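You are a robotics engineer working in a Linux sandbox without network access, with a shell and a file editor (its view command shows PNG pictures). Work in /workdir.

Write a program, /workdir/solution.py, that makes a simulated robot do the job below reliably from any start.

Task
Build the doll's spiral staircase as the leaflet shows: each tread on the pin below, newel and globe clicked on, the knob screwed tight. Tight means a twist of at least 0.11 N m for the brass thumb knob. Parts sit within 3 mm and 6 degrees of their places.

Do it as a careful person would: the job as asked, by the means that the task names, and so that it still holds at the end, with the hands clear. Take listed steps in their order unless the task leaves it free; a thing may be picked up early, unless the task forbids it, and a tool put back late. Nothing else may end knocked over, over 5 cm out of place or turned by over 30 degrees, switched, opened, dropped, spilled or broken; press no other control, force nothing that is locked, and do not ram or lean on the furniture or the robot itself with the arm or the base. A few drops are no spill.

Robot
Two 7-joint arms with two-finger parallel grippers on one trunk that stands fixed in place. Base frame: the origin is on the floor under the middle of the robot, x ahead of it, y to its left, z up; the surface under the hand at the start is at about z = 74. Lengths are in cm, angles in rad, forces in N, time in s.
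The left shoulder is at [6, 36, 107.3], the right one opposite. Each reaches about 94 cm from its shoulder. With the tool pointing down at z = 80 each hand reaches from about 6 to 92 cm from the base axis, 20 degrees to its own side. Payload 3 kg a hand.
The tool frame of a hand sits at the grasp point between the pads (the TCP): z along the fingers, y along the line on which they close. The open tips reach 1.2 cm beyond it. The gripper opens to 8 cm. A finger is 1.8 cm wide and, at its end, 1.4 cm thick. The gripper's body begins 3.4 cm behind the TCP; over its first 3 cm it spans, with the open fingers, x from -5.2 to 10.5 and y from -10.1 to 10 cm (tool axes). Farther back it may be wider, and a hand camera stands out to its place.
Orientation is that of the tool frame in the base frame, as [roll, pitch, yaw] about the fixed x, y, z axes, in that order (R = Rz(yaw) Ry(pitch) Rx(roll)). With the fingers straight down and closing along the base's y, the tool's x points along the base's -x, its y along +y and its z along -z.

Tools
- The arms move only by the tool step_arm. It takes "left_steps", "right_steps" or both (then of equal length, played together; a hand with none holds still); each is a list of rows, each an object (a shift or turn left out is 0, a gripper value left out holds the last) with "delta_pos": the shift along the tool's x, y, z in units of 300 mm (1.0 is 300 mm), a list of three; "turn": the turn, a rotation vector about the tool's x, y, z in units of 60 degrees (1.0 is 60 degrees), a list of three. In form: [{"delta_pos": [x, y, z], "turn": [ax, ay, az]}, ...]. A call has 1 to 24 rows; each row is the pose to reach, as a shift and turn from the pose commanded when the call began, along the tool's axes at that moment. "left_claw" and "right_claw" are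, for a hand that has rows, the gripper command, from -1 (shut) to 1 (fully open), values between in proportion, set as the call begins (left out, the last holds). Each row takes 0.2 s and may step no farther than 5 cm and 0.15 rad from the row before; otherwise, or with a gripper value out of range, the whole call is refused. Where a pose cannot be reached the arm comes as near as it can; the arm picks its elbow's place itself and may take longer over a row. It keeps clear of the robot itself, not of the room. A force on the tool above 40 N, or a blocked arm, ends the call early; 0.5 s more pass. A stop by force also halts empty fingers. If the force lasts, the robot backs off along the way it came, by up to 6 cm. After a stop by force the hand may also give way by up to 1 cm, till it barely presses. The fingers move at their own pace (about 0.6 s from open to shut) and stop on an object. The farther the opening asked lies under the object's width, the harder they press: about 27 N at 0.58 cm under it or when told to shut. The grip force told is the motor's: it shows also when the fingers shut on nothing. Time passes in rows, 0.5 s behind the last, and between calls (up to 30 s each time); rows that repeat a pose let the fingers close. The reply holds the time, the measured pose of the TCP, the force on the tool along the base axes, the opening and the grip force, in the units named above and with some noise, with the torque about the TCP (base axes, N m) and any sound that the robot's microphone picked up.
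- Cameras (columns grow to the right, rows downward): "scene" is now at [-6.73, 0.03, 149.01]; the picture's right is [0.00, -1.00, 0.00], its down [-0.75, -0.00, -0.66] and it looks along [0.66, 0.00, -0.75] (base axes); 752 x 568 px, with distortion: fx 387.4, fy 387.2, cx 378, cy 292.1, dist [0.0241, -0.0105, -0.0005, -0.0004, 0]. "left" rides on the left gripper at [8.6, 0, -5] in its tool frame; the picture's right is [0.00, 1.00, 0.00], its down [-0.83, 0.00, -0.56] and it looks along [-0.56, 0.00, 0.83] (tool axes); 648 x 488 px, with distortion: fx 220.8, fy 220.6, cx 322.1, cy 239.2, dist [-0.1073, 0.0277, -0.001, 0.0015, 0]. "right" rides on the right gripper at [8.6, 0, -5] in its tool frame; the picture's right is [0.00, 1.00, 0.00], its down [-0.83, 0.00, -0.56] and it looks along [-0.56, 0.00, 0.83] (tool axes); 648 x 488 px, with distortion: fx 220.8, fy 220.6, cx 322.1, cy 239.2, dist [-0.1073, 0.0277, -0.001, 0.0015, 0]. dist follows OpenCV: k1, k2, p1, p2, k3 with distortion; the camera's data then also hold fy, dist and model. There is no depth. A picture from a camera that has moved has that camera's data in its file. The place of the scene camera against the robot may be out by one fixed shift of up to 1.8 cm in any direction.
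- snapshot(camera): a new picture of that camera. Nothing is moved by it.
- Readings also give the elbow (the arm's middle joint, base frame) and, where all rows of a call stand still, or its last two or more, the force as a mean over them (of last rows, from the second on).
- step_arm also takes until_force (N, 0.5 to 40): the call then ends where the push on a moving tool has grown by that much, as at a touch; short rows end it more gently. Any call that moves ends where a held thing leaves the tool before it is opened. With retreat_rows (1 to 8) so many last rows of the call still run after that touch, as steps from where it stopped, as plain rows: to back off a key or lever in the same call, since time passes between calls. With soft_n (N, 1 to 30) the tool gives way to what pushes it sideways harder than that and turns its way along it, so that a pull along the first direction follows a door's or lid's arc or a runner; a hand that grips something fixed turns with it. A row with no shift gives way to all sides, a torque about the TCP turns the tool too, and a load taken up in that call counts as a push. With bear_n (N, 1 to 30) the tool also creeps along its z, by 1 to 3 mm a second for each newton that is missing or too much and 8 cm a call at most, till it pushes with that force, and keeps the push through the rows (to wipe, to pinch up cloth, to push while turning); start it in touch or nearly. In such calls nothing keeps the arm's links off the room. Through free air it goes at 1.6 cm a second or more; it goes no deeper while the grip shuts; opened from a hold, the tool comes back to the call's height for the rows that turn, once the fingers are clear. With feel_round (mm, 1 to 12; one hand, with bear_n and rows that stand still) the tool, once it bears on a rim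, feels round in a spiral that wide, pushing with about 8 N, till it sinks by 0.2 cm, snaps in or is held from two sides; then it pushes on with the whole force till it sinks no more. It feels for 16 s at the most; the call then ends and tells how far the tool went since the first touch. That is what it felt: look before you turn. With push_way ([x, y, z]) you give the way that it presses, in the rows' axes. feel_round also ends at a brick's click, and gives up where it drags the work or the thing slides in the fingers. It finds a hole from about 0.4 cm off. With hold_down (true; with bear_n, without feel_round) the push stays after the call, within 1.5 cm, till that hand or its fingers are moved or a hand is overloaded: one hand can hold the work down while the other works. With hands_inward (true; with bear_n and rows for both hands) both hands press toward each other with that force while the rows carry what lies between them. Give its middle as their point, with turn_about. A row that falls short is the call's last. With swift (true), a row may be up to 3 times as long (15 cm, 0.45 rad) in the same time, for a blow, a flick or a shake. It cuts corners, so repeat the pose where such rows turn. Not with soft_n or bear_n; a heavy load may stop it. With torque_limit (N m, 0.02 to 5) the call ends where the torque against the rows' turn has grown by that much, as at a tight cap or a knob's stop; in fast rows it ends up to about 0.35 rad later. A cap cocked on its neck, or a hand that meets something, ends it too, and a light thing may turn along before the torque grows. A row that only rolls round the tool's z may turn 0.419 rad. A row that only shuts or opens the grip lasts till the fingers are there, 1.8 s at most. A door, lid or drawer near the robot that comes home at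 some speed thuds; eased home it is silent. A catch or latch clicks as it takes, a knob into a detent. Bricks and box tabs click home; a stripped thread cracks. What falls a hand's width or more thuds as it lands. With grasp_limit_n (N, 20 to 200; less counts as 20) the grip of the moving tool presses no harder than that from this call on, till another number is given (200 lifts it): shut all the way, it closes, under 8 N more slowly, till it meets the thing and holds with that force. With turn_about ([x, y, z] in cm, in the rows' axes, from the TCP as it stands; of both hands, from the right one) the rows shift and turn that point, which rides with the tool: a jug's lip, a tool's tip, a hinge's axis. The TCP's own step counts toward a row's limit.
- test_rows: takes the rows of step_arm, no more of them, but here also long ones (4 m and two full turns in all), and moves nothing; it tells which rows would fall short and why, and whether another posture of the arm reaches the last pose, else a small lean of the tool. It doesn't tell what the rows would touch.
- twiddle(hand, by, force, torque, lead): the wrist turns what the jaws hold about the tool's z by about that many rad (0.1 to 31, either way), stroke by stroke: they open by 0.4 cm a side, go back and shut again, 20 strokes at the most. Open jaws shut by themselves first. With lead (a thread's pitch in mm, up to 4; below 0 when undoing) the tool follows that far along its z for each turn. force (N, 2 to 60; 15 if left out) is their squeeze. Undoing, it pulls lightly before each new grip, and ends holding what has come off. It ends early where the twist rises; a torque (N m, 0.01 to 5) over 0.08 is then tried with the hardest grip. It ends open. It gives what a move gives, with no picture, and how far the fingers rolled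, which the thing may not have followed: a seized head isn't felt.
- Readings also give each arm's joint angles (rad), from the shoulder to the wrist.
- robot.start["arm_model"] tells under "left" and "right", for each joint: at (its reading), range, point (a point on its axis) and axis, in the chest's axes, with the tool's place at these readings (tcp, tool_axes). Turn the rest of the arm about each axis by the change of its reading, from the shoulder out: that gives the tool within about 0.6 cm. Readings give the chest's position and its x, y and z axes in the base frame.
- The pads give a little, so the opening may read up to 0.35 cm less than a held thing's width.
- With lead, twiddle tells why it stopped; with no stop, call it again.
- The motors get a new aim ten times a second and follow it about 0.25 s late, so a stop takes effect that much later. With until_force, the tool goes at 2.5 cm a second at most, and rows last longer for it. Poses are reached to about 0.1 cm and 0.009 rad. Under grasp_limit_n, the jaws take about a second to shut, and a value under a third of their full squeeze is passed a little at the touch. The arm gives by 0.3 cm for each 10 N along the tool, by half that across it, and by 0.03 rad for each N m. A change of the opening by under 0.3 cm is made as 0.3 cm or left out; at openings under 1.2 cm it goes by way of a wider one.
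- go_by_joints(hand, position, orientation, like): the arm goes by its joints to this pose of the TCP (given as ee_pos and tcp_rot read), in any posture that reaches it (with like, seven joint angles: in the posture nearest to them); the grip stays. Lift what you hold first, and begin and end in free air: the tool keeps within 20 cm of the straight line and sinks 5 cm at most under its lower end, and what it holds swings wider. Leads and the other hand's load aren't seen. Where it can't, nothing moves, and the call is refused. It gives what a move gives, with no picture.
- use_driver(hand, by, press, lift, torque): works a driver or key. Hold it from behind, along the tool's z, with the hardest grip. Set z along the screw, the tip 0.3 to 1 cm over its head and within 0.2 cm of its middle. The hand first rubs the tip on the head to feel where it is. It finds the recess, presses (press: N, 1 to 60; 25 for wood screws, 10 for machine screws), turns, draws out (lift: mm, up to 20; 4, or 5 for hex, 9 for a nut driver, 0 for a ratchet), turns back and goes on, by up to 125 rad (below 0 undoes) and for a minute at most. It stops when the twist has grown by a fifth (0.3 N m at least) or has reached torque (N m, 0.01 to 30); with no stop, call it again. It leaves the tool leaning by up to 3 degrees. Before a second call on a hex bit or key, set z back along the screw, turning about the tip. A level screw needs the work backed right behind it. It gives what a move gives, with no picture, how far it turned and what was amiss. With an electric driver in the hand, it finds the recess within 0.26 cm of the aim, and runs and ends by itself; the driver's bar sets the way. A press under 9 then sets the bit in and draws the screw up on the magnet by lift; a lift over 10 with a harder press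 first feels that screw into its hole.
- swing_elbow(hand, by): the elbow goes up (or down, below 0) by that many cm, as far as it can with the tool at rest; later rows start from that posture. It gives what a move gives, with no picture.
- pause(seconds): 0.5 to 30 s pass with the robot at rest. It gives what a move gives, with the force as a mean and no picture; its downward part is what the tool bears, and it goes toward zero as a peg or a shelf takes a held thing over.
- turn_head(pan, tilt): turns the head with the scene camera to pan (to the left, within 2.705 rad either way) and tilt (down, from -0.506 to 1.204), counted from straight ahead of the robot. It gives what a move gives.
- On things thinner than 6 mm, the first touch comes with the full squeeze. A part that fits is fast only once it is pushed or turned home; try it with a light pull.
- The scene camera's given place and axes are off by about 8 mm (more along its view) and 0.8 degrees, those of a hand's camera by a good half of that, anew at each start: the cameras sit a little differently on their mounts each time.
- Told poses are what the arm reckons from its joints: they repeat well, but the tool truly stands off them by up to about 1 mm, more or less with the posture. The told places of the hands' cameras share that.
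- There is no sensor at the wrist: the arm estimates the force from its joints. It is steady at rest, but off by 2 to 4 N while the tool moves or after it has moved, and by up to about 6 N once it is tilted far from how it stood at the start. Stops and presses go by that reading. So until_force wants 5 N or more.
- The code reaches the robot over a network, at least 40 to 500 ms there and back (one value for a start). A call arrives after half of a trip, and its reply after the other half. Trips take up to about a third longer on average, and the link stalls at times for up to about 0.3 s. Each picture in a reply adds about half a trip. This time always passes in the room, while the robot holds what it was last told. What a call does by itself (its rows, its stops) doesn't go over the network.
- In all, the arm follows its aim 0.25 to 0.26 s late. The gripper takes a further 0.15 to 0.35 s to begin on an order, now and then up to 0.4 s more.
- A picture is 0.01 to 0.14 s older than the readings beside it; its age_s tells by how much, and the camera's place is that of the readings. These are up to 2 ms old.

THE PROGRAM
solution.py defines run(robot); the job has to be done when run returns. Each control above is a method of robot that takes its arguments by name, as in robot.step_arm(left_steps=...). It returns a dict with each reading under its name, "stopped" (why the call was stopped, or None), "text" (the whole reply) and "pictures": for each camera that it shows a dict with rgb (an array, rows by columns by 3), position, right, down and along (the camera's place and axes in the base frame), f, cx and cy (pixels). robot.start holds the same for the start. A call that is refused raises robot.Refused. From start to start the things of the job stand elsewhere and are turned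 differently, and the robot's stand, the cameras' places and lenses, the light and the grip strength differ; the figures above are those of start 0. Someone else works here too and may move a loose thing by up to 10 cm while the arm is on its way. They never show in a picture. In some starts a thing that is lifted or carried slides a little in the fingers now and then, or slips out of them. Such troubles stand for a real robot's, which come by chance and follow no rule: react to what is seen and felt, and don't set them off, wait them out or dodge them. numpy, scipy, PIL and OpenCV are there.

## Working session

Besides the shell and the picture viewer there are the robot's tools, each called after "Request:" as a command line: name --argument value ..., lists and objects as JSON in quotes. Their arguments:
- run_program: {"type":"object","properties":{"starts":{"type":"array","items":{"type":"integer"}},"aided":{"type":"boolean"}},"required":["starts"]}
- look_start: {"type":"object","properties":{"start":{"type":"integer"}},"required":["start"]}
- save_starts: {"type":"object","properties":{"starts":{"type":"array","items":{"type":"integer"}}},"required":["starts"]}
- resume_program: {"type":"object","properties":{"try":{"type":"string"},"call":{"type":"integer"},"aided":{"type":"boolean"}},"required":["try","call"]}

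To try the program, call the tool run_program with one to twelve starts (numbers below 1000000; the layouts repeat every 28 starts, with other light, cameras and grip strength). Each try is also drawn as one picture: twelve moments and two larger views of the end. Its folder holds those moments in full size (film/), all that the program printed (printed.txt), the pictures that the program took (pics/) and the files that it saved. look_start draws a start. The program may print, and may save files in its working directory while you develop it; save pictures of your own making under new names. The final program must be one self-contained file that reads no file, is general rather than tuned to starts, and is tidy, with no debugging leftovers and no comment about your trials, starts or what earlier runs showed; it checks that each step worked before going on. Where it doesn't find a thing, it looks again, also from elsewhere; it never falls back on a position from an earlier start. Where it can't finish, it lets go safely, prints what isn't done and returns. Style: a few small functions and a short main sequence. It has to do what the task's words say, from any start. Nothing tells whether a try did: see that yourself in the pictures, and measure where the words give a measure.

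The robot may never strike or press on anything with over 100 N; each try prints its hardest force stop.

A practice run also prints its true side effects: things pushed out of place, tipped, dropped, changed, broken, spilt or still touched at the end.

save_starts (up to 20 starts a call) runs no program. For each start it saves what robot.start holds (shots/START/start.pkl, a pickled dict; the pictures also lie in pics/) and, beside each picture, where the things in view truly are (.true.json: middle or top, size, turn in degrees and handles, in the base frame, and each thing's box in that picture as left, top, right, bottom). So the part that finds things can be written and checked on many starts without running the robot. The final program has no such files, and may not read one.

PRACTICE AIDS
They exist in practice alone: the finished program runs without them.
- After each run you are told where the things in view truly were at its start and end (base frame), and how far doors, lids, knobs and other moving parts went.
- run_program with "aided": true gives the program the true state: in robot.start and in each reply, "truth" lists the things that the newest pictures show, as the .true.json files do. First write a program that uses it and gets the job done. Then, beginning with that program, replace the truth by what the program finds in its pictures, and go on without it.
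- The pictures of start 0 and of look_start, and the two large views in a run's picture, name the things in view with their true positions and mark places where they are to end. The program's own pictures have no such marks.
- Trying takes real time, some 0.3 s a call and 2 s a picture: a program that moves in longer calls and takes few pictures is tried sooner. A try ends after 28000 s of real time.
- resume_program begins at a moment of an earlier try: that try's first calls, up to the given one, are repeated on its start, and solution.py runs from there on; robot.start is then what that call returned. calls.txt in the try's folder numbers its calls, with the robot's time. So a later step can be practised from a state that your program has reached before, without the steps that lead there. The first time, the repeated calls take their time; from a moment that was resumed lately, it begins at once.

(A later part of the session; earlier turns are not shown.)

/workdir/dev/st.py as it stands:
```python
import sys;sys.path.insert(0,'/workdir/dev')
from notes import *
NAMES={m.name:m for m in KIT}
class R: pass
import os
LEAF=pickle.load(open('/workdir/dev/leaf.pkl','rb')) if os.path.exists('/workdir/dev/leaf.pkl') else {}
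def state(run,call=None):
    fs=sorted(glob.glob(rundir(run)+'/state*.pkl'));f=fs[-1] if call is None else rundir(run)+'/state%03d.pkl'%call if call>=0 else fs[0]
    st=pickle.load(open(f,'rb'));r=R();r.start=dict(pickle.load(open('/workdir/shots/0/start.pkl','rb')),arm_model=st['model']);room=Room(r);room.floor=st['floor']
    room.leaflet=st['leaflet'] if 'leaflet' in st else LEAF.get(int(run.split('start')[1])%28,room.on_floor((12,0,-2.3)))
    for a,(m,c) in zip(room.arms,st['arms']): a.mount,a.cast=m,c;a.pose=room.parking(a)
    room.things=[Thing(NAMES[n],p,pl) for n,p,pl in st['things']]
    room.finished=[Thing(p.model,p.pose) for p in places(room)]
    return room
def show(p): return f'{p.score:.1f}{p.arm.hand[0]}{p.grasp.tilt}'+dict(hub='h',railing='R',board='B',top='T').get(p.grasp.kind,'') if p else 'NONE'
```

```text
truly, at the start (base frame, cm): stair tread middle [53.3, 25.6, 78.7], turned 142.0 degrees; stair tread middle [50.7, -12.2, 78.7], turned 86.0 degrees; stair tread middle [54.6, 39.9, 78.7], turned 56.0 degrees; stair tread middle [51.4, -33.4, 78.5], turned -56.0 degrees; stair tread middle [77.9, 45.3, 78.7], turned 170.0 degrees; stair tread middle [64.2, -11.7, 78.7], turned -105.0 degrees; stair tread middle [65.5, 38.4, 78.7], turned 57.0 degrees; stair tread middle [50.7, 0.0, 78.7], turned 77.0 degrees; stair tread middle [73.4, 27.2, 78.7], turned 42.0 degrees; stair tread middle [74.0, -11.7, 78.7], turned -105.0 degrees; stair tread middle [75.4, 36.7, 78.7], turned -11.0 degrees; wide landing middle [79.7, -22.7, 78.7], turned 66.0 degrees; wooden collar middle [65.2, 30.6, 75.9], turned 168.0 degrees; tiny bay topiary middle [57.4, -0.6, 77.4], turned -37.0 degrees; brass thumb knob middle [57.6, 12.8, 76.2], turned -128.0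 degrees; newel post middle [53.8, 6.4, 78.4], turned -90.0 degrees
truly, at the end (base frame, cm): stair tread middle [71.1, 3.5, 83.2], turned -119.0 degrees; stair tread middle [69.4, 4.0, 81.6], turned -149.0 degrees; stair tread middle [74.6, 8.6, 89.5], turned 1.0 degrees; stair tread middle [68.3, 5.5, 80.1], turned -180.0 degrees; stair tread middle [72.9, 3.8, 84.7], turned -89.0 degrees; stair tread middle [74.3, 5.0, 86.3], turned -59.0 degrees; stair tread middle [70.0, 10.3, 94.3], turned 88.0 degrees; stair tread middle [74.9, 6.7, 87.9], turned -29.0 degrees; stair tread middle [71.7, 10.6, 92.7], turned 59.0 degrees; stair tread middle [68.5, 9.2, 96.0], turned 118.0 degrees; stair tread middle [73.4, 9.9, 91.1], turned 30.0 degrees; wide landing middle [67.2, 6.5, 97.6], turned 147.0 degrees; wooden collar middle [71.4, 7.0, 96.6], turned -146.0 degrees; tiny bay topiary middle [77.5, 14.8, 78.8], turned 87.0 degrees; brass thumb knob middle [71.4, 7.0, 99.0], turned -104.0 degrees; newel post middle [62.8, 9.5, 79.8], turned -11.0 degrees
55] c758 refit collar at [71.39  7.   95.56] [  0.   -0.  150.1] d [ 0.11 -0.08 -0.02] [ 0. -0. -0.] q 0.43
STATE call 759 time 1417.9
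PLAN c759 knob z22.0 left waist 0 score 1.99 from [57.6 12.8 74.9] lean 0 (0s)
[156] c765 refit knob at [57.62 12.81 75.03] [ 0.  -0.  -3.9] d [-0.01  0.01  0.04] [ 0. -0. -0.] q 0.38
[157] c765 refit knob at [57.62 12.81 75.03] [ 0.  -0.  -3.9] d [-0.01  0.01  0.04] [ 0. -0. -0.] q 0.37
[158] c767 refit knob at [57.61 12.8  75.02] [-0.  -0.  -5.7] d [-0.01  0.01  0.03] [ 0. -0. -0.] q 0.35
[159] c767 refit knob at [57.61 12.8  75.02] [-0.  -0.  -5.7] d [-0.01  0.01  0.03] [ 0. -0. -0.] q 0.32
[160] c774 hold knob d [-0.    0.05 -0.01] [0. 0. 0.] q 0.73 w [2.28, -2.49, 23.94, -0.1, 0.1, -149.8] g 2.4
[161] c774 look_at_guide rod at [71.29  7.04 98.63] [ 0.  -0.   0.1] d [-0.06  0.01 -0.  ] [ 0. -0. -0.] q 0.57
   STOP 777 step_arm stopped in row 7 (left h
[162] c778 hold knob d [ 0.   -0.01  0.01] [ 0. -0.  0.] q 0.66 w [0.76, 0.06, 22.02, 0.0, 0.1, -149.8] g 2.4
   FELT 779 ['the left tool went since the first touch: [0.09, -0.08, -0.03]'] [ 71.41   6.99 100.31] 2.4
[163] c780 hold knob d [0. 0. 0.] [-0. -0. -0.] q 0.70 w [0.87, -0.02, 21.98, -0.2, -0.4, -149.9] g 2.4
[164] c782 hold knob d [-0.    0.01 -0.01] [-0. -0.  0.] q 0.64 w [0.88, -0.1, 22.65, -0.3, -0.5, -150.1] g 2.4
   STOP 784 step_arm stopped in row 7 (left h
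[165] c785 hold knob d [0.   0.01 0.  ] [0. 0. 0.] q 0.66 w [0.85, -0.01, 22.0, 0.0, -0.2, -149.5] g 2.4
   STOP 786 step_arm stopped in row 2 (left hand): it sank and bears again, or is held from two sides; the commanded pose is now the measured one
   FELT 786 ['the left tool went since the first touch: [-0.01, 0.03, -0.01]'] [ 71.39   7.01 100.33] 2.4
[166] c787 hold knob d [-0.   -0.02 -0.  ] [-0. -0. -0.] q 0.67 w [0.83, -0.01, 22.01, -0.4, 0.0, -150.1] g 2.4
   STOP 789 step_arm stopped in row 8 (left h
STATE call 795 time 1496.2
   FELT 799 ['fingers rolled: 13.003', 'strokes: 6'] [71.38  7.07 99.66] 3.83
   FELT 801 ['fingers rolled: 13.003', 'strokes: 6'] [71.4   7.05 99.43] 3.8
   STOP 803 twiddle the twist at the wrist rose to the torque asked for
   FELT 803 ['fingers rolled: 10.053', 'strokes: 6'] [71.4   7.07 99.16] 3.8
The staircase stands and its knob is tight.
   SWING 807 off [-0.05 -0.    0.06  0.   -0.01 -0.    0.01] q2 0.29 dt 2.6
SUMMARY t 1668.9 calls 809 | c226 the tread sits too far askew in the fingers | c382 refused go_by_joints | c452 the tread does not go down into its place

start 136: the program ran to its end; ended at 1517 s after 669 calls; force stops 0; side effects: none; picture: runs/037_start136/film.png
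truly, at the start (base frame, cm): stair tread middle [56.9, 20.7, 78.7], turned 96.0 degrees; stair tread middle [56.5, -22.4, 78.7], turned 51.0 degrees; stair tread middle [56.1, 33.7, 78.7], turned -111.0 degrees; stair tread middle [55.2, -39.0, 78.7], turned -106.0 degrees; stair tread middle [69.2, 15.9, 78.7], turned -105.0 degrees; stair tread middle [68.9, -22.2, 78.7], turned 111.0 degrees; stair tread middle [69.4, 33.8, 78.7], turned 172.0 degrees; stair tread middle [65.8, -35.4, 78.7], turned 42.0 degrees; stair tread middle [79.0, 15.9, 78.7], turned -105.0 degrees; stair tread middle [77.8, -21.4, 78.7], turned -81.0 degrees; stair tread middle [78.6, 38.4, 78.3], turned -83.0 degrees; wide landing middle [82.8, -38.4, 78.7], turned 160.0 degrees; wooden collar middle [55.4, -10.6, 75.9], turned -17.0 degrees; tiny bay topiary middle [63.4, -9.9, 77.4], turned 64.0 degrees; brass thumb knob middle [52.7, 0.8, 75.6], turned -34.0 degrees; newel post middle [58.8, -3.6, 78.4], turned -90.0 degrees
truly, at the end (base frame, cm): stair tread middle [79.5, -1.5, 89.5], turned 0.0 degrees; stair tread middle [78.3, -0.1, 91.1], turned 30.0 degrees; stair tread middle [79.2, -5.0, 86.3], turned -59.0 degrees; stair tread middle [73.1, -4.5, 80.1], turned -180.0 degrees; stair tread middle [73.4, -0.8, 96.0], turned 118.0 degrees; stair tread middle [74.8, 0.3, 94.3], turned 89.0 degrees; stair tread middle [76.0, -6.5, 83.2], turned -119.0 degrees; stair tread middle [76.6, 0.6, 92.7], turned 60.0 degrees; stair tread middle [79.8, -3.3, 87.9], turned -30.0 degrees; stair tread middle [74.3, -6.0, 81.6], turned -149.0 degrees; stair tread middle [77.8, -6.2, 84.7], turned -89.0 degrees; wide landing middle [72.0, -3.5, 97.6], turned 147.0 degrees; wooden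 collar middle [76.2, -3.0, 96.6], turned -144.0 degrees; tiny bay topiary middle [82.5, 4.7, 78.8], turned -2.0 degrees; brass thumb knob middle [76.2, -3.0, 99.0], turned -172.0 degrees; newel post middle [67.7, -0.4, 79.8], turned -88.0 degrees
-36.  -161.9] d [ 0.  0. -0.] [-0.9 -0.1  1.3] q 0.58
[127] c617 refit knob at [52.88  1.29 74.31] [   0.    -0.  -168.6] d [0.06 0.03 0.22] [ 0. -0. -0.] q 0.52
[128] c617 refit knob at [52.88  1.29 74.31] [   0.    -0.  -168.6] d [0.06 0.03 0.22] [ 0. -0. -0.] q 0.60
PLAN c617 knob z22.0 STOPOVER knob right waist -15 score 1.58 from [52.9  1.3 74.3] lean 0 (1s)
[129] c623 refit knob at [53.42  1.32 74.58] [   1.9  -37.2 -166.7] d [ 0.   -0.02  0.  ] [-0.6 -0.4 -0.5] q 0.70
[130] c623 refit knob at [53.42  1.32 74.58] [   1.9  -37.2 -166.7] d [ 0.   -0.02  0.  ] [-0.6 -0.4 -0.5] q 0.65
PLAN c623 knob z22.0 right waist 0 score 1.49 from [53.4  1.3 74.6] lean 37 (0s)
[131] c628 refit knob at [53.42  1.26 74.59] [  -0.2  -37.  -164.2] d [ 0.   -0.01  0.  ] [-1.  -0.2  0.5] q 0.66
[132] c628 refit knob at [53.42  1.26 74.59] [  -0.2  -37.  -164.2] d [ 0.   -0.01  0.  ] [-1.  -0.2  0.5] q 0.63
[133] c630 refit knob at [53.4   1.27 74.58] [  -0.8  -37.5 -171.3] d [0.   0.01 0.  ] [ 0.6 -0.4 -0.5] q 0.62
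[134] c630 refit knob at [53.4   1.27 74.58] [  -0.8  -37.5 -171.3] d [0.   0.01 0.  ] [ 0.6 -0.4 -0.5] q 0.67
   SWING 635 off [ 0.03 -0.   -0.03  0.    0.02 -0.01 -0.01] q2 0.46 dt 2.3
   SWING 636 off [ 0.02 -0.   -0.04  0.    0.03 -0.   -0.01] q2 0.87 dt 2.4
[135] c640 hold knob d [-0.   -0.01 -0.01] [ 0. -0. -0.] q 0.60 w [2.28, -2.6, 24.08, 0.1, 0.0, -150.3] g 2.38
[136] c640 look_at_guide rod at [76.24 -3.06 98.64] [ 0.  -0.   0.1] d [-0.06 -0.03  0.01] [ 0. -0. -0.] q 0.41
   STOP 643 step_arm stopped in row 7 (right 
[137] c644 hold knob d [-0.   -0.01 -0.  ] [ 0. -0. -0.] q 0.59 w [0.78, -0.06, 22.39, 0.1, 0.1, -149.8] g 2.38
   STOP 645 step_arm stopped in row 2 (right hand): it sank and bears again, or is held from two sides; the commanded pose is now the measured one
   FELT 645 ['the right tool went since the first touch: [-0.01, 0.0, 0.0]'] [ 76.19  -3.02 100.32] 2.38
[138] c646 hold knob d [ 0.   -0.03  0.01] [ 0. -0. -0.] q 0.64 w [0.71, 0.01, 22.08, 0.2, -0.7, -149.7] g 2.38
   STOP 648 step_arm stopped in row 8 (right 
STATE call 654 time 1338.9
   FELT 659 ['fingers rolled: 13.003', 'strokes: 6'] [76.24 -3.02 99.69] 3.82
   FELT 661 ['fingers rolled: 13.003', 'strokes: 6'] [76.23 -3.02 99.35] 3.82
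   STOP 663 twiddle the twist at the wrist rose to the torque asked for
   FELT 663 ['fingers rolled: 10.577', 'strokes: 6'] [76.26 -3.03 99.29] 3.78
The staircase stands and its knob is tight.
SUMMARY t 1517.3 calls 668 | c396 refused go_by_joints

start 138: the program ran to its end; ended at 1494 s after 681 calls; force stops 0; side effects: none; picture: runs/037_start138/film.png
truly, at the start (base frame, cm): stair tread middle [49.8, 26.4, 78.7], turned -79.0 degrees; stair tread middle [45.8, -17.7, 78.7], turned -80.0 degrees; stair tread middle [50.4, 38.9, 78.7], turned -178.0 degrees; stair tread middle [56.3, -38.0, 78.5], turned -22.0 degrees; stair tread middle [59.9, 18.2, 78.7], turned -91.0 degrees; stair tread middle [44.8, -28.4, 78.7], turned -64.0 degrees; stair tread middle [61.3, 31.3, 78.7], turned -20.0 degrees; stair tread middle [57.9, -27.6, 78.7], turned -88.0 degrees; stair tread middle [72.6, 39.5, 78.7], turned 36.0 degrees; stair tread middle [69.4, -17.3, 78.7], turned 132.0 degrees; stair tread middle [74.1, 29.6, 78.7], turned 9.0 degrees; wide landing middle [70.4, -34.7, 78.7], turned 147.0 degrees; wooden collar middle [50.6, 13.1, 75.9], turned -139.0 degrees; tiny bay topiary middle [42.8, 20.0, 76.5], turned -127.0 degrees; brass thumb knob middle [69.5, 17.5, 76.2], turned -12.0 degrees; newel post middle [48.8, 1.4, 78.4], turned -90.0 degrees
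truly, at the end (base frame, cm): stair tread middle [67.8, -1.2, 84.7], turned -89.0 degrees; stair tread middle [64.3, -1.0, 81.6], turned -149.0 degrees; stair tread middle [69.2, 0.0, 86.3], turned -59.0 degrees; stair tread middle [63.4, 4.2, 96.0], turned 117.0 degrees; stair tread middle [63.1, 0.4, 80.1], turned -179.0 degrees; stair tread middle [66.6, 5.5, 92.7], turned 59.0 degrees; stair tread middle [66.0, -1.6, 83.2], turned -118.0 degrees; stair tread middle [64.9, 5.3, 94.3], turned 88.0 degrees; stair tread middle [69.8, 1.7, 87.9], turned -29.0 degrees; stair tread middle [68.3, 4.9, 91.1], turned 29.0 degrees; stair tread middle [69.5, 3.5, 89.5], turned 0.0 degrees; wide landing middle [62.0, 1.5, 97.6], turned 147.0 degrees; wooden collar middle [66.2, 2.0, 96.6], turned -83.0 degrees; tiny bay topiary middle [72.4, 9.8, 78.8], turned 163.0 degrees; brass thumb knob middle [66.2, 2.0, 99.0], turned -42.0 degrees; newel post middle [57.7, 4.5, 79.8], turned -78.0 degrees
1] [-0. -0.  0.] q 0.68
[118] c616 refit collar at [50.55 13.16 74.99] [-0. -0. -1.] d [-0.  0.  0.] [-0. -0.  0.] q 0.70
[119] c616 refit collar at [50.55 13.16 74.99] [-0. -0. -1.] d [-0.  0.  0.] [-0. -0.  0.] q 0.65
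[120] c624 hold collar d [-0.   -0.04 -0.02] [-0.  0. -0.] q 0.51 w [1.92, -2.86, 23.97, 0.1, -0.1, -159.6] g 1.68
[121] c624 look_at_guide rod at [66.18  2.04 98.61] [ 0.  -0.   0.4] d [-0.04 -0.01 -0.02] [ 0. -0.  0.] q 0.61
[122] c629 hold collar d [-0.   -0.02 -0.  ] [ 0. -0. -0.] q 0.32 w [0.76, -0.05, 19.2, 0.0, -0.1, -159.6] g 1.68
[123] c634 refit collar at [66.24  2.06 95.55] [   0.     0.  -159.6] d [ 0.06  0.03 -0.02] [0. 0. 0.] q 0.45
[124] c634 refit collar at [66.24  2.06 95.55] [   0.     0.  -159.6] d [ 0.06  0.03 -0.02] [0. 0. 0.] q 0.43
STATE call 635 time 1253.8
PLAN c635 knob z22.0 left waist 0 score 1.53 from [69.4 17.6 75. ] lean 0 (0s)
[125] c642 refit knob at [69.42 17.55 75.01] [ 0.  -0.  99.6] d [-0.    0.01  0.02] [ 0. -0. -0.] q 0.51
[126] c642 refit knob at [69.42 17.55 75.01] [ 0.  -0.  99.6] d [-0.    0.01  0.02] [ 0. -0. -0.] q 0.51
[127] c644 refit knob at [69.44 17.56 75.04] [ 0.  0. 99.] d [0.   0.02 0.03] [ 0.  0. -0.] q 0.46
[128] c644 refit knob at [69.44 17.56 75.04] [ 0.  0. 99.] d [0.   0.02 0.03] [ 0.  0. -0.] q 0.42
[129] c652 hold knob d [-0.   -0.02 -0.  ] [ 0.  0. -0.] q 0.80 w [-2.16, 0.51, 23.94, 0.0, 0.2, 80.2] g 2.42
[130] c652 look_at_guide rod at [66.17  2.05 98.63] [-0.  -0.   0.5] d [0.04 0.06 0.  ] [-0. -0. -0.] q 0.55
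[131] c656 hold knob d [ 0.   -0.    0.01] [ 0. -0. -0.] q 0.70 w [0.82, 0.06, 22.05, -0.0, -0.1, 80.7] g 2.42
   STOP 657 step_arm stopped in row 2 (left hand): it sank and bears again, or is held from two sides; the commanded pose is now the measured one
   FELT 657 ['the left tool went since the first touch: [0.01, 0.0, 0.0]'] [66.16  2.06 99.85] 2.42
[132] c658 hold knob d [ 0.   -0.01  0.01] [0. 0. 0.] q 0.70 w [0.82, 0.06, 22.04, -0.2, -0.1, 80.7] g 2.42
   STOP 660 step_arm stopped in row 6 (left h
STATE call 666 time 1313.0
   FELT 670 ['fingers rolled: 13.003', 'strokes: 6'] [66.16  2.03 99.74] 3.82
   FELT 672 ['fingers rolled: 13.003', 'strokes: 6'] [66.19  2.07 99.44] 3.82
   STOP 674 twiddle the twist at the wrist rose to the torque asked for
   FELT 674 ['fingers rolled: 10.507', 'strokes: 6'] [66.17  2.03 99.25] 3.78
The staircase stands and its knob is tight.
SUMMARY t 1493.4 calls 680 | c130 the globe is not where it should be | c366 refused go_by_joints

start 139: the program ran to its end; ended at 1328 s after 609 calls; force stops 0; side effects: none; picture: runs/037_start139/film.png
truly, at the start (base frame, cm): stair tread middle [35.4, 42.3, 78.7], turned -30.0 degrees; stair tread middle [61.2, -11.7, 78.7], turned -11.0 degrees; stair tread middle [49.1, 46.1, 78.7], turned -2.0 degrees; stair tread middle [36.1, -32.7, 78.7], turned 103.0 degrees; stair tread middle [35.0, 30.0, 78.7], turned 141.0 degrees; stair tread middle [49.2, -11.7, 78.7], turned -105.0 degrees; stair tread middle [45.7, 37.0, 78.7], turned 119.0 degrees; stair tread middle [49.3, -21.3, 78.7], turned -178.0 degrees; stair tread middle [59.0, 25.9, 78.7], turned -105.0 degrees; stair tread middle [49.8, -29.7, 78.7], turned 72.0 degrees; stair tread middle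 [63.7, 43.2, 78.7], turned -63.0 degrees; wide landing middle [63.5, -26.2, 78.7], turned -19.0 degrees; wooden collar middle [43.4, 16.8, 75.9], turned -130.0 degrees; tiny bay topiary middle [34.7, 0.3, 77.4], turned -16.0 degrees; brass thumb knob middle [34.5, 6.7, 76.2], turned -59.0 degrees; newel post middle [38.8, 6.4, 78.4], turned -90.0 degrees
truly, at the end (base frame, cm): stair tread middle [59.5, 8.5, 89.5], turned 0.0 degrees; stair tread middle [59.2, 5.0, 86.3], turned -60.0 degrees; stair tread middle [59.8, 6.7, 87.9], turned -30.0 degrees; stair tread middle [53.4, 9.2, 96.0], turned 118.0 degrees; stair tread middle [53.1, 5.5, 80.1], turned 180.0 degrees; stair tread middle [58.3, 9.9, 91.1], turned 30.0 degrees; stair tread middle [54.8, 10.3, 94.3], turned 88.0 degrees; stair tread middle [56.6, 10.6, 92.7], turned 59.0 degrees; stair tread middle [54.2, 4.1, 81.6], turned -150.0 degrees; stair tread middle [56.0, 3.5, 83.2], turned -120.0 degrees; stair tread middle [57.8, 3.8, 84.7], turned -90.0 degrees; wide landing middle [52.0, 6.5, 97.6], turned 147.0 degrees; wooden collar middle [56.2, 7.0, 96.6], turned 63.0 degrees; tiny bay topiary middle [62.5, 14.8, 78.8], turned 50.0 degrees; brass thumb knob middle [56.2, 7.0, 99.0], turned -103.0 degrees; newel post middle [47.7, 9.6, 79.8], turned -99.0 degrees
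4  16.86 75.02] [ 0.  -0.  -3.4] d [-0.    0.    0.01] [ 0. -0.  0.] q 0.57
   SWING 547 off [ 0.01 -0.   -0.01 -0.    0.    0.    0.  ] q2 0.31 dt 2.4
   SWING 548 off [-0.05  0.    0.05  0.   -0.02  0.    0.01] q2 0.31 dt 2.4
   SWING 549 off [-0.05  0.    0.06  0.   -0.02 -0.    0.02] q2 0.31 dt 2.5
[122] c553 hold collar d [-0.    0.01 -0.  ] [ 0. -0. -0.] q 0.50 w [0.73, 2.97, 23.98, 0.3, 0.2, 0.1] g 1.62
[123] c553 look_at_guide rod at [56.21  7.05 98.64] [ 0.  0. -0.] d [-0.05 -0.04 -0.  ] [ 0.  0. -0.] q 0.65
[124] c558 hold collar d [ 0. -0.  0.] [ 0.  0. -0.] q 0.29 w [0.79, -0.02, 19.24, 0.3, -0.1, -0.3] g 1.62
[125] c563 refit collar at [56.17  7.05 95.65] [-0. -0. -0.] d [-0.04 -0.01  0.02] [-0. -0. -0.] q 0.40
[126] c563 refit collar at [56.17  7.05 95.65] [-0. -0. -0.] d [-0.04 -0.01  0.02] [-0. -0. -0.] q 0.39
STATE call 564 time 1091.8
PLAN c564 knob z22.0 right waist 0 score 2.22 from [34.5  6.7 75. ] lean 0 (0s)
[127] c570 refit knob at [34.52  6.76 75.02] [0.  0.  5.6] d [ 0.   -0.    0.01] [ 0. -0.  0.] q 0.60
[128] c570 refit knob at [34.52  6.76 75.02] [0.  0.  5.6] d [ 0.   -0.    0.01] [ 0. -0.  0.] q 0.60
[129] c572 refit knob at [34.5   6.77 75.01] [ 0.  -0.   4.6] d [ 0. -0.  0.] [ 0. -0. -0.] q 0.59
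[130] c572 refit knob at [34.5   6.77 75.01] [ 0.  -0.   4.6] d [ 0. -0.  0.] [ 0. -0. -0.] q 0.57
[131] c581 hold knob d [-0.01  0.   -0.03] [ 0. -0.  0.] q 0.77 w [2.33, -2.53, 23.99, -0.1, -0.1, -149.8] g 2.45
[132] c581 look_at_guide rod at [56.21  7.02 98.64] [ 0. -0. -0.] d [-0.05 -0.08 -0.  ] [ 0. -0. -0.] q 0.50
[133] c585 hold knob d [0.   0.   0.01] [ 0. -0.  0.] q 0.66 w [0.76, -0.04, 22.03, -0.0, -0.2, -150.4] g 2.45
   STOP 586 step_arm stopped in row 2 (right hand): it sank and bears again, or is held from two sides; the commanded pose is now the measured one
   FELT 586 ['the right tool went since the first touch: [-0.04, -0.03, -0.03]'] [56.22  7.04 99.77] 2.45
[134] c587 hold knob d [ 0.   -0.   -0.05] [ 0. -0. -0.] q 0.68 w [0.72, -0.05, 22.06, 0.3, -0.2, -150.9] g 2.45
   STOP 589 step_arm stopped in row 6 (right 
STATE call 595 time 1154.3
   FELT 600 ['fingers rolled: 13.003', 'strokes: 6'] [56.21  7.07 99.66] 3.78
   FELT 602 ['fingers rolled: 13.003', 'strokes: 6'] [56.2   7.   99.51] 3.82
   STOP 604 twiddle the twist at the wrist rose to the torque asked for
   FELT 604 ['fingers rolled: 10.577', 'strokes: 6'] [56.24  7.01 99.18] 3.82
The staircase stands and its knob is tight.
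SUMMARY t 1328.2 calls 609 |
```

```bash
cd /workdir; ls runs/037_start131 runs/037_start131/*; cat runs/037_start131/printed.txt; tail -20 runs/037_start131/calls.txt; free -m; nproc
```

```text
runs/037_start131/calls.txt
runs/037_start131/film.png
runs/037_start131/joints.txt
runs/037_start131/printed.txt
runs/037_start131/solution.py
runs/037_start131/views.pkl

runs/037_start131:
calls.txt
film
film.png
joints.txt
pics
printed.txt
solution.py
views.pkl

runs/037_start131/film:
00_0s.png
01_6s.png
02_7s.png
03_12s.png
04_19s.png
05_26s.png
06_39s.png
07_45s.png
08_52s.png
09_58s.png
10_65s.png
11_65s.png

runs/037_start131/pics:
000_left.json
000_left.png
000_right.json
000_right.png
000_scene.json
000_scene.png
005_scene.json
005_scene.png
010_left.json
010_left.png
012_left.json
012_left.png
014_left.json
014_left.png
017_left.json
017_left.png
019_left.json
019_left.png
021_left.json
021_left.png
024_left.json
024_left.png
026_left.json
026_left.png
029_left.json
029_left.png
031_left.json
031_left.png
036_right.json
036_right.png
039_right.json
039_right.png
041_right.json
041_right.png
043_right.json
043_right.png
046_right.json
046_right.png
048_right.json
048_right.png
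050_right.json
050_right.png
053_right.json
053_right.png
055_right.json
055_right.png
058_right.json
058_right.png
29 42.7 s step_arm
30 42.8 s snapshot
31 44.9 s step_arm
32 45.0 s snapshot
33 47.0 s step_arm
34 47.1 s snapshot
35 49.4 s step_arm
36 49.5 s snapshot
37 51.5 s step_arm
38 51.6 s snapshot
39 54.1 s step_arm
40 54.1 s snapshot
41 56.0 s step_arm
42 56.1 s snapshot
43 58.4 s step_arm
44 58.5 s snapshot
45 62.5 s step_arm
46 62.6 s snapshot
47 64.9 s step_arm
48 65.0 s snapshot
               total        used        free      shared  buff/cache   available
Mem:            3984         381        3603          13         243        3603
Swap:              0           0           0
2
```

```bash
cd /workdir; cat dev/devhooks.py dev/main.py; wc -l src/*; cat dev/fp.py dev/vw.py
```

```text
import pickle,time,os,inspect
np.set_printoptions(precision=3,suppress=True,linewidth=200)
NOTE=[0];SPY=[None];SAVED=set()
_bal=View.balance
def _balance(self,cast): self.cast=cast;return _bal(self,cast)
View.balance=_balance
_vinit=View.__init__
def _init(self,*a,**k):
    _vinit(self,*a,**k);self.key=SPY[0].calls if SPY[0] else 0
View.__init__=_init
def _dump(v): return dict(key=v.key,hand=v.hand,tool=v.tool,opening=v.opening,focus=v.focus,centre=v.centre,dist=v.dist,camera=v.camera,told=v.told,cast=v.cast)
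def rpy(at):
    h=heading(at);return np.r_[unit(np.cross(UP,at[:3,2]))[:2]*lean(at),h].round(1)
def note(tag,views,model,at,quality,guess=None,**more):
    NOTE[0]+=1
    pickle.dump(dict(tag=tag,views=[_dump(v) for v in views],model=model.name,at=at,quality=quality,guess=guess,**more),open(f'note{NOTE[0]:03d}.pkl','wb'))
    d='' if guess is None else f'd {(at[:3,3]-guess[:3,3]).round(2)} {np.degrees(turn_vector(at[:3,:3]@guess[:3,:3].T)).round(1)}'
    print(f'[{NOTE[0]}] c{SPY[0].calls} {tag} {model.name} '+('' if tag=='hold' else f'at {at[:3,3].round(2)} {rpy(at)} ')+f'{d} q {quality:.2f}',*[f'{k} {v}' for k,v in more.items()])
_fit=fit
def fit(views,model,guess,*a,**k):
    at,q=_fit(views,model,guess,*a,**k)
    if len(views)<=4 and a[1:]!=((2,),) and inspect.stack(0)[1].function not in QUIET: note(inspect.stack(0)[1].function,views,model,at,q,guess)
    return at,q
QUIET={'setup','confirm','best_fit'}
_tinit=Trouble.__init__
def _trouble(self,*a): _tinit(self,*a);print('   TROUBLE c%d'%SPY[0].calls,*a);LOG.append('c%d %s'%(SPY[0].calls,a[0]))
Trouble.__init__=_trouble
class Spy:
    def __init__(s,robot): s._r=robot;s.start=robot.start;s.Refused=robot.Refused;s.calls=0;s.time=robot.start.get('time_s');s.truth={};s.last=None;SPY[0]=s
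    def __getattr__(s,name):
        f=getattr(s._r,name)
        def g(**k):
            s.calls+=1
            try: r=f(**k)
            except s.Refused as e: s.calls-=1;print('   REFUSED',s.calls,name,e);LOG.append('c%d refused %s'%(s.calls,name));raise
            if name=='go_by_joints': print('   SWING',s.calls,'off',np.round(np.array(r[k['hand']+'_joint angles'])-k['like'],2),'q2 %.2f'%k['like'][1],'dt %.1f'%(r['time_s']-s.time))
            s.time=r.get('time_s',s.time);s.last=r
            for t in r.get('truth') or []: s.truth[(t['name'],tuple(t['centre']))]=t
            if 'left_joint angles' in r: open('joints.txt','a').write(repr([s.calls]+[[r[h+k] for k in ('_ee_pos','_tcp_rot','_joint angles','_force')] for h in HANDS])+'\n')
            if r.get('stopped'): print('   STOP',s.calls,name,r['stopped'][:24] if 'as much as was asked' in r['stopped'] else r['stopped'][:200])
            snd=[l for l in r['text'].split('\n') if 'sound' in l.lower() or 'heard' in l.lower()]
            if snd: print('   SOUND',s.calls,snd)
            return r
        return g
MODELS={m.name:m for m in (TREAD,LANDING,NEWEL,GLOBE,TOPIARY,COLLAR,KNOB)}
def state_key(r): return '%.1f_%.0f'%(r['time_s'],r['left_ee_pos'][1])
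def save_state(room,**more):
    r=room.robot;r.readings=r.pause(seconds=0.5)
    st=dict(leaflet=room.leaflet,floor=room.floor,arms=[(a.mount,a.cast) for a in room.arms],things=[(t.model.name,t.pose,t.placed) for t in room.things],calls=r.calls,pegs=room.pegs,model=r.start['arm_model'],more=more,note=NOTE[0])
    os.makedirs('/workdir/states',exist_ok=True)
    pickle.dump(st,open('/workdir/states/%s.pkl'%state_key(r.readings),'wb'));pickle.dump(st,open('state%03d.pkl'%r.calls,'wb'));print('STATE call',r.calls,'time',r.time)
def load_state(robot):
    t=robot.start['time_s'];f='/workdir/states/%s.pkl'%state_key(robot.start)
    if t==0 or not os.path.exists(f): return None,None
    st=pickle.load(open(f,'rb'));robot.start=dict(robot.start,arm_model=st['model']);robot.calls=st['calls'];NOTE[0]=st['note']
    room=Room(robot);room.floor=st['floor'];room.pegs=st.get('pegs',room.pegs);room.leaflet=st['leaflet'] if 'leaflet' in st else room.floor@pickle.load(open('/workdir/dev/leaflets.pkl','rb'))[tuple(np.round(room.floor[:2,3]+.1).astype(int).tolist())]
    for a,(m,c) in zip(room.arms,st['arms']): a.mount,a.cast=m,c
    room.things=[Thing(MODELS[n],p,pl) for n,p,pl in st['things']]
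    return room,st['more']
QUIET|={'spot_pads'}
_choose=choose
def choose(room,place):
    t=time.time();p=_choose(room,place)
    print(f'PLAN c{room.robot.calls} {place.model.name} z{place.pose[2,3]-room.floor[2,3]:.1f} {"" if p.place is place else "STOPOVER "+p.thing.model.name+" "}{p.arm.hand} {p.grasp.kind} {p.grasp.tilt} score {p.score:.2f} from {p.thing.pose[:3,3].round(1)} lean {lean(p.thing.pose):.0f} ({time.time()-t:.0f}s)')
    return p
_stock=take_stock
def take_stock(room,*a,**k):
    _stock(room,*a,**k)
    print('STOCK c%d'%room.robot.calls,'lacks',[m.name for m in KIT if room.lacks(m)],' '.join(f'{t.model.name[:3]}{t.middle.round(1).tolist()}'+(f'L{lean(t.pose):.0f}' if lean(t.pose)>3 else '') for t in room.things if not t.placed))
_run=run;_gb=get_bearings
def get_bearings(room):
    if room.floor is None: _gb(room);save_state(room);print('floor',room.floor[:3,3],heading(room.floor))
def run(robot):
    global Room
    robot=Spy(robot);room,more=load_state(robot)
    if room: Room=lambda r:room
    _run(robot);summary()
LOG=[]
def summary():
    print('SUMMARY t',SPY[0].time,'calls',SPY[0].calls,'|',' | '.join(LOG))
QUIET|={'best_attitude','best_of','<listcomp>'}
_cal=calibrate
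def calibrate(views,z):
    r=_cal(views,z);pickle.dump(([_dump(v) for v in views],r),open('views.pkl','wb'));return r
QUIET|={'measure_hold'}
_mh=measure_hold
def measure_hold(arm,views=None):
    views=views or [arm.view()];before=arm.held;ok=_mh(arm,views);vs=[v.from_tool() for v in views]
    w=arm.pose@arm.held
    note('hold',vs,arm.load.model,arm.held,_fit(vs,arm.load.model,arm.held,(.02,.002),(2,))[1],before,w=(w[:3,3]-FLOOR[0][:3,3]).round(2).tolist()+rpy(w).tolist(),g=arm.opening)
    return ok
FLOOR=[None];_fill=fill
def fill(room,place):
    FLOOR[0]=room.floor;c=room.robot.calls;_fill(room,place)
    if room.robot.calls>c: save_state(room)
_call=Arm.call
def _armcall(self,control,**k):
    r=_call(self,control,**k)
    if control=='twiddle' or 'feel_round' in k: print('   FELT',self.robot.calls,[l for l in r['text'].split('\n') if l.startswith(('fingers','strokes','the '))],self.pose[:3,3],self.opening)
    return r
Arm.call=_armcall
_refit=refit
def refit(views,thing):
    before=thing.pose
    try: return _refit(views,thing)
    finally:
        if thing.model in SMALL: note('refit',views,thing.model,thing.pose,_fit(views[-1:],thing.model,thing.pose,(.05,.01),(2,))[1],before)
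_tf=Room.track_floor
def _track(self,views,guess=None):
    before=self.floor;c=_tf(self,views,guess);FLOOR[0]=self.floor
    if apart(before,self.floor)[0]>.2 or apart(before,self.floor)[1]>.5: print('   FLOOR c%d'%self.robot.calls,self.floor[:2,3].round(2),round(heading(self.floor),1))
    return c
Room.track_floor=_track
  104 src/p1_geometry.py
   73 src/p2_view.py
  117 src/p3_floor.py
  123 src/p4_models.py
  134 src/p5_fit.py
  189 src/p6_arm.py
  247 src/p7_room.py
  281 src/p7s_search.py
  326 src/p8_plan.py
  369 src/p9_hands.py
 1963 total
"""find_parts on the recorded survey: python fp.py RUN..."""
import sys;sys.path.insert(0,'/workdir/dev')
from st import *
def pics(run):
    P=sorted((f for f in glob.glob(rundir(run)+'/pics/*.png') if '/000_' not in f),key=lambda f:int(f.split('/')[-1].split('_')[0]))
    return [f for f in P if 'scene' not in f]
def surveyed(run):
    D,(floor,m)=pickle.load(open(rundir(run)+'/views.pkl','rb'));room=state(run,-1);V=[]
    for d,f in zip(D,pics(run)):
        assert d['hand'] in f
        V.append(mkview(dict(d,rgb=cv2.imread(f)[...,::-1],cast=room.arms[HANDS.index(d['hand'])].cast),run).correct(m[d['hand']]))
    return room,V
if __name__=='__main__':
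  import sol
  for run in sys.argv[1:]:
    room,V=surveyed(run);old=room.things;room.things=[];t0=time.time()
    find_parts(room,V)
    s=int(run.split('start')[1])%28;T={}
    for f in glob.glob(f'/workdir/shots/{s}/pics/*.true.json'):
        for t in json.load(open(f))['things']: T[(t['name'],tuple(t['centre']))]=t
    T=[Thing(MODELS[t['name']],true_pose(t)) for t in T.values() if t['name'] in MODELS]
    out=[]
    for t in room.things:
        c=[u for u in (T if t.model is not GLOBE else old) if u.model is t.model]
        e=min([np.linalg.norm((u.middle-t.middle)[:2]) for u in c],default=-1)
        vs=sorted([v for v in V if in_sight(v,t.middle[None])[0]],key=lambda v:np.linalg.norm(v.eye-t.middle))[:7]
        q=fit(vs,t.model,t.pose,(.02,.002),(2,))[1]
        if t.model is not TREAD or e>.3 or lean(t.pose)>3: out.append(f'{t.model.name[:3]} e{e:.2f} L{lean(t.pose):.0f} q{q:.2f}')
    print(run,'lacks',[m.name for m in KIT if room.lacks(m)],' | '.join(out),round(time.time()-t0),flush=True)
import sys;sys.path.insert(0,'/workdir/dev')
from st import *
def views_of(run,c0,c1,room):
    J={}
    for l in open(rundir(run)+'/joints.txt'): d=eval(l);J[d[0]]=d
    out=[]
    for c,f in sorted(picmap(run).items()):
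        if c0<=c<=c1 and 'scene' not in f:
            hand='left' if 'left' in f else 'right';arm=room.arms[HANDS.index(hand)];d=J[max(k for k in J if k<=c)][1+HANDS.index(hand)]
            p=json.load(open(f[:-4]+'.json'));p['rgb']=cv2.imread(f)[...,::-1]
            out.append(View(p,hand,pose(d[0],Rotation.from_euler('xyz',d[1]).as_matrix())).correct(arm.mount).balance(arm.cast))
    return out
if __name__=='__main__':
  for run,c0,c1 in (('035_start105',76,116),('033_start105',505,544),('033_start90',719,760)):
    room=state(run,-1);V=views_of(run,c0,c1,room);S=[spot_floor(v,TABLE_Z) for v in V]
    print(run,len(V),[(round(float(s),2),f[:2,3].round(1).tolist(),round(heading(f))) for s,f in S])
    for g in (room.floor,max(S,key=lambda s:s[0])[1]):
        f=floor_near(V,g);seen=[(v,*chequer_corners(v,g)) for v in V]
        r=np.concatenate([np.linalg.norm(carry(f,c)-v.on_level(p,f[2,3]),axis=1) for v,c,p in seen if len(c)>=6]);print(f[:2,3],heading(f),len(r),(r<.15).sum())
```

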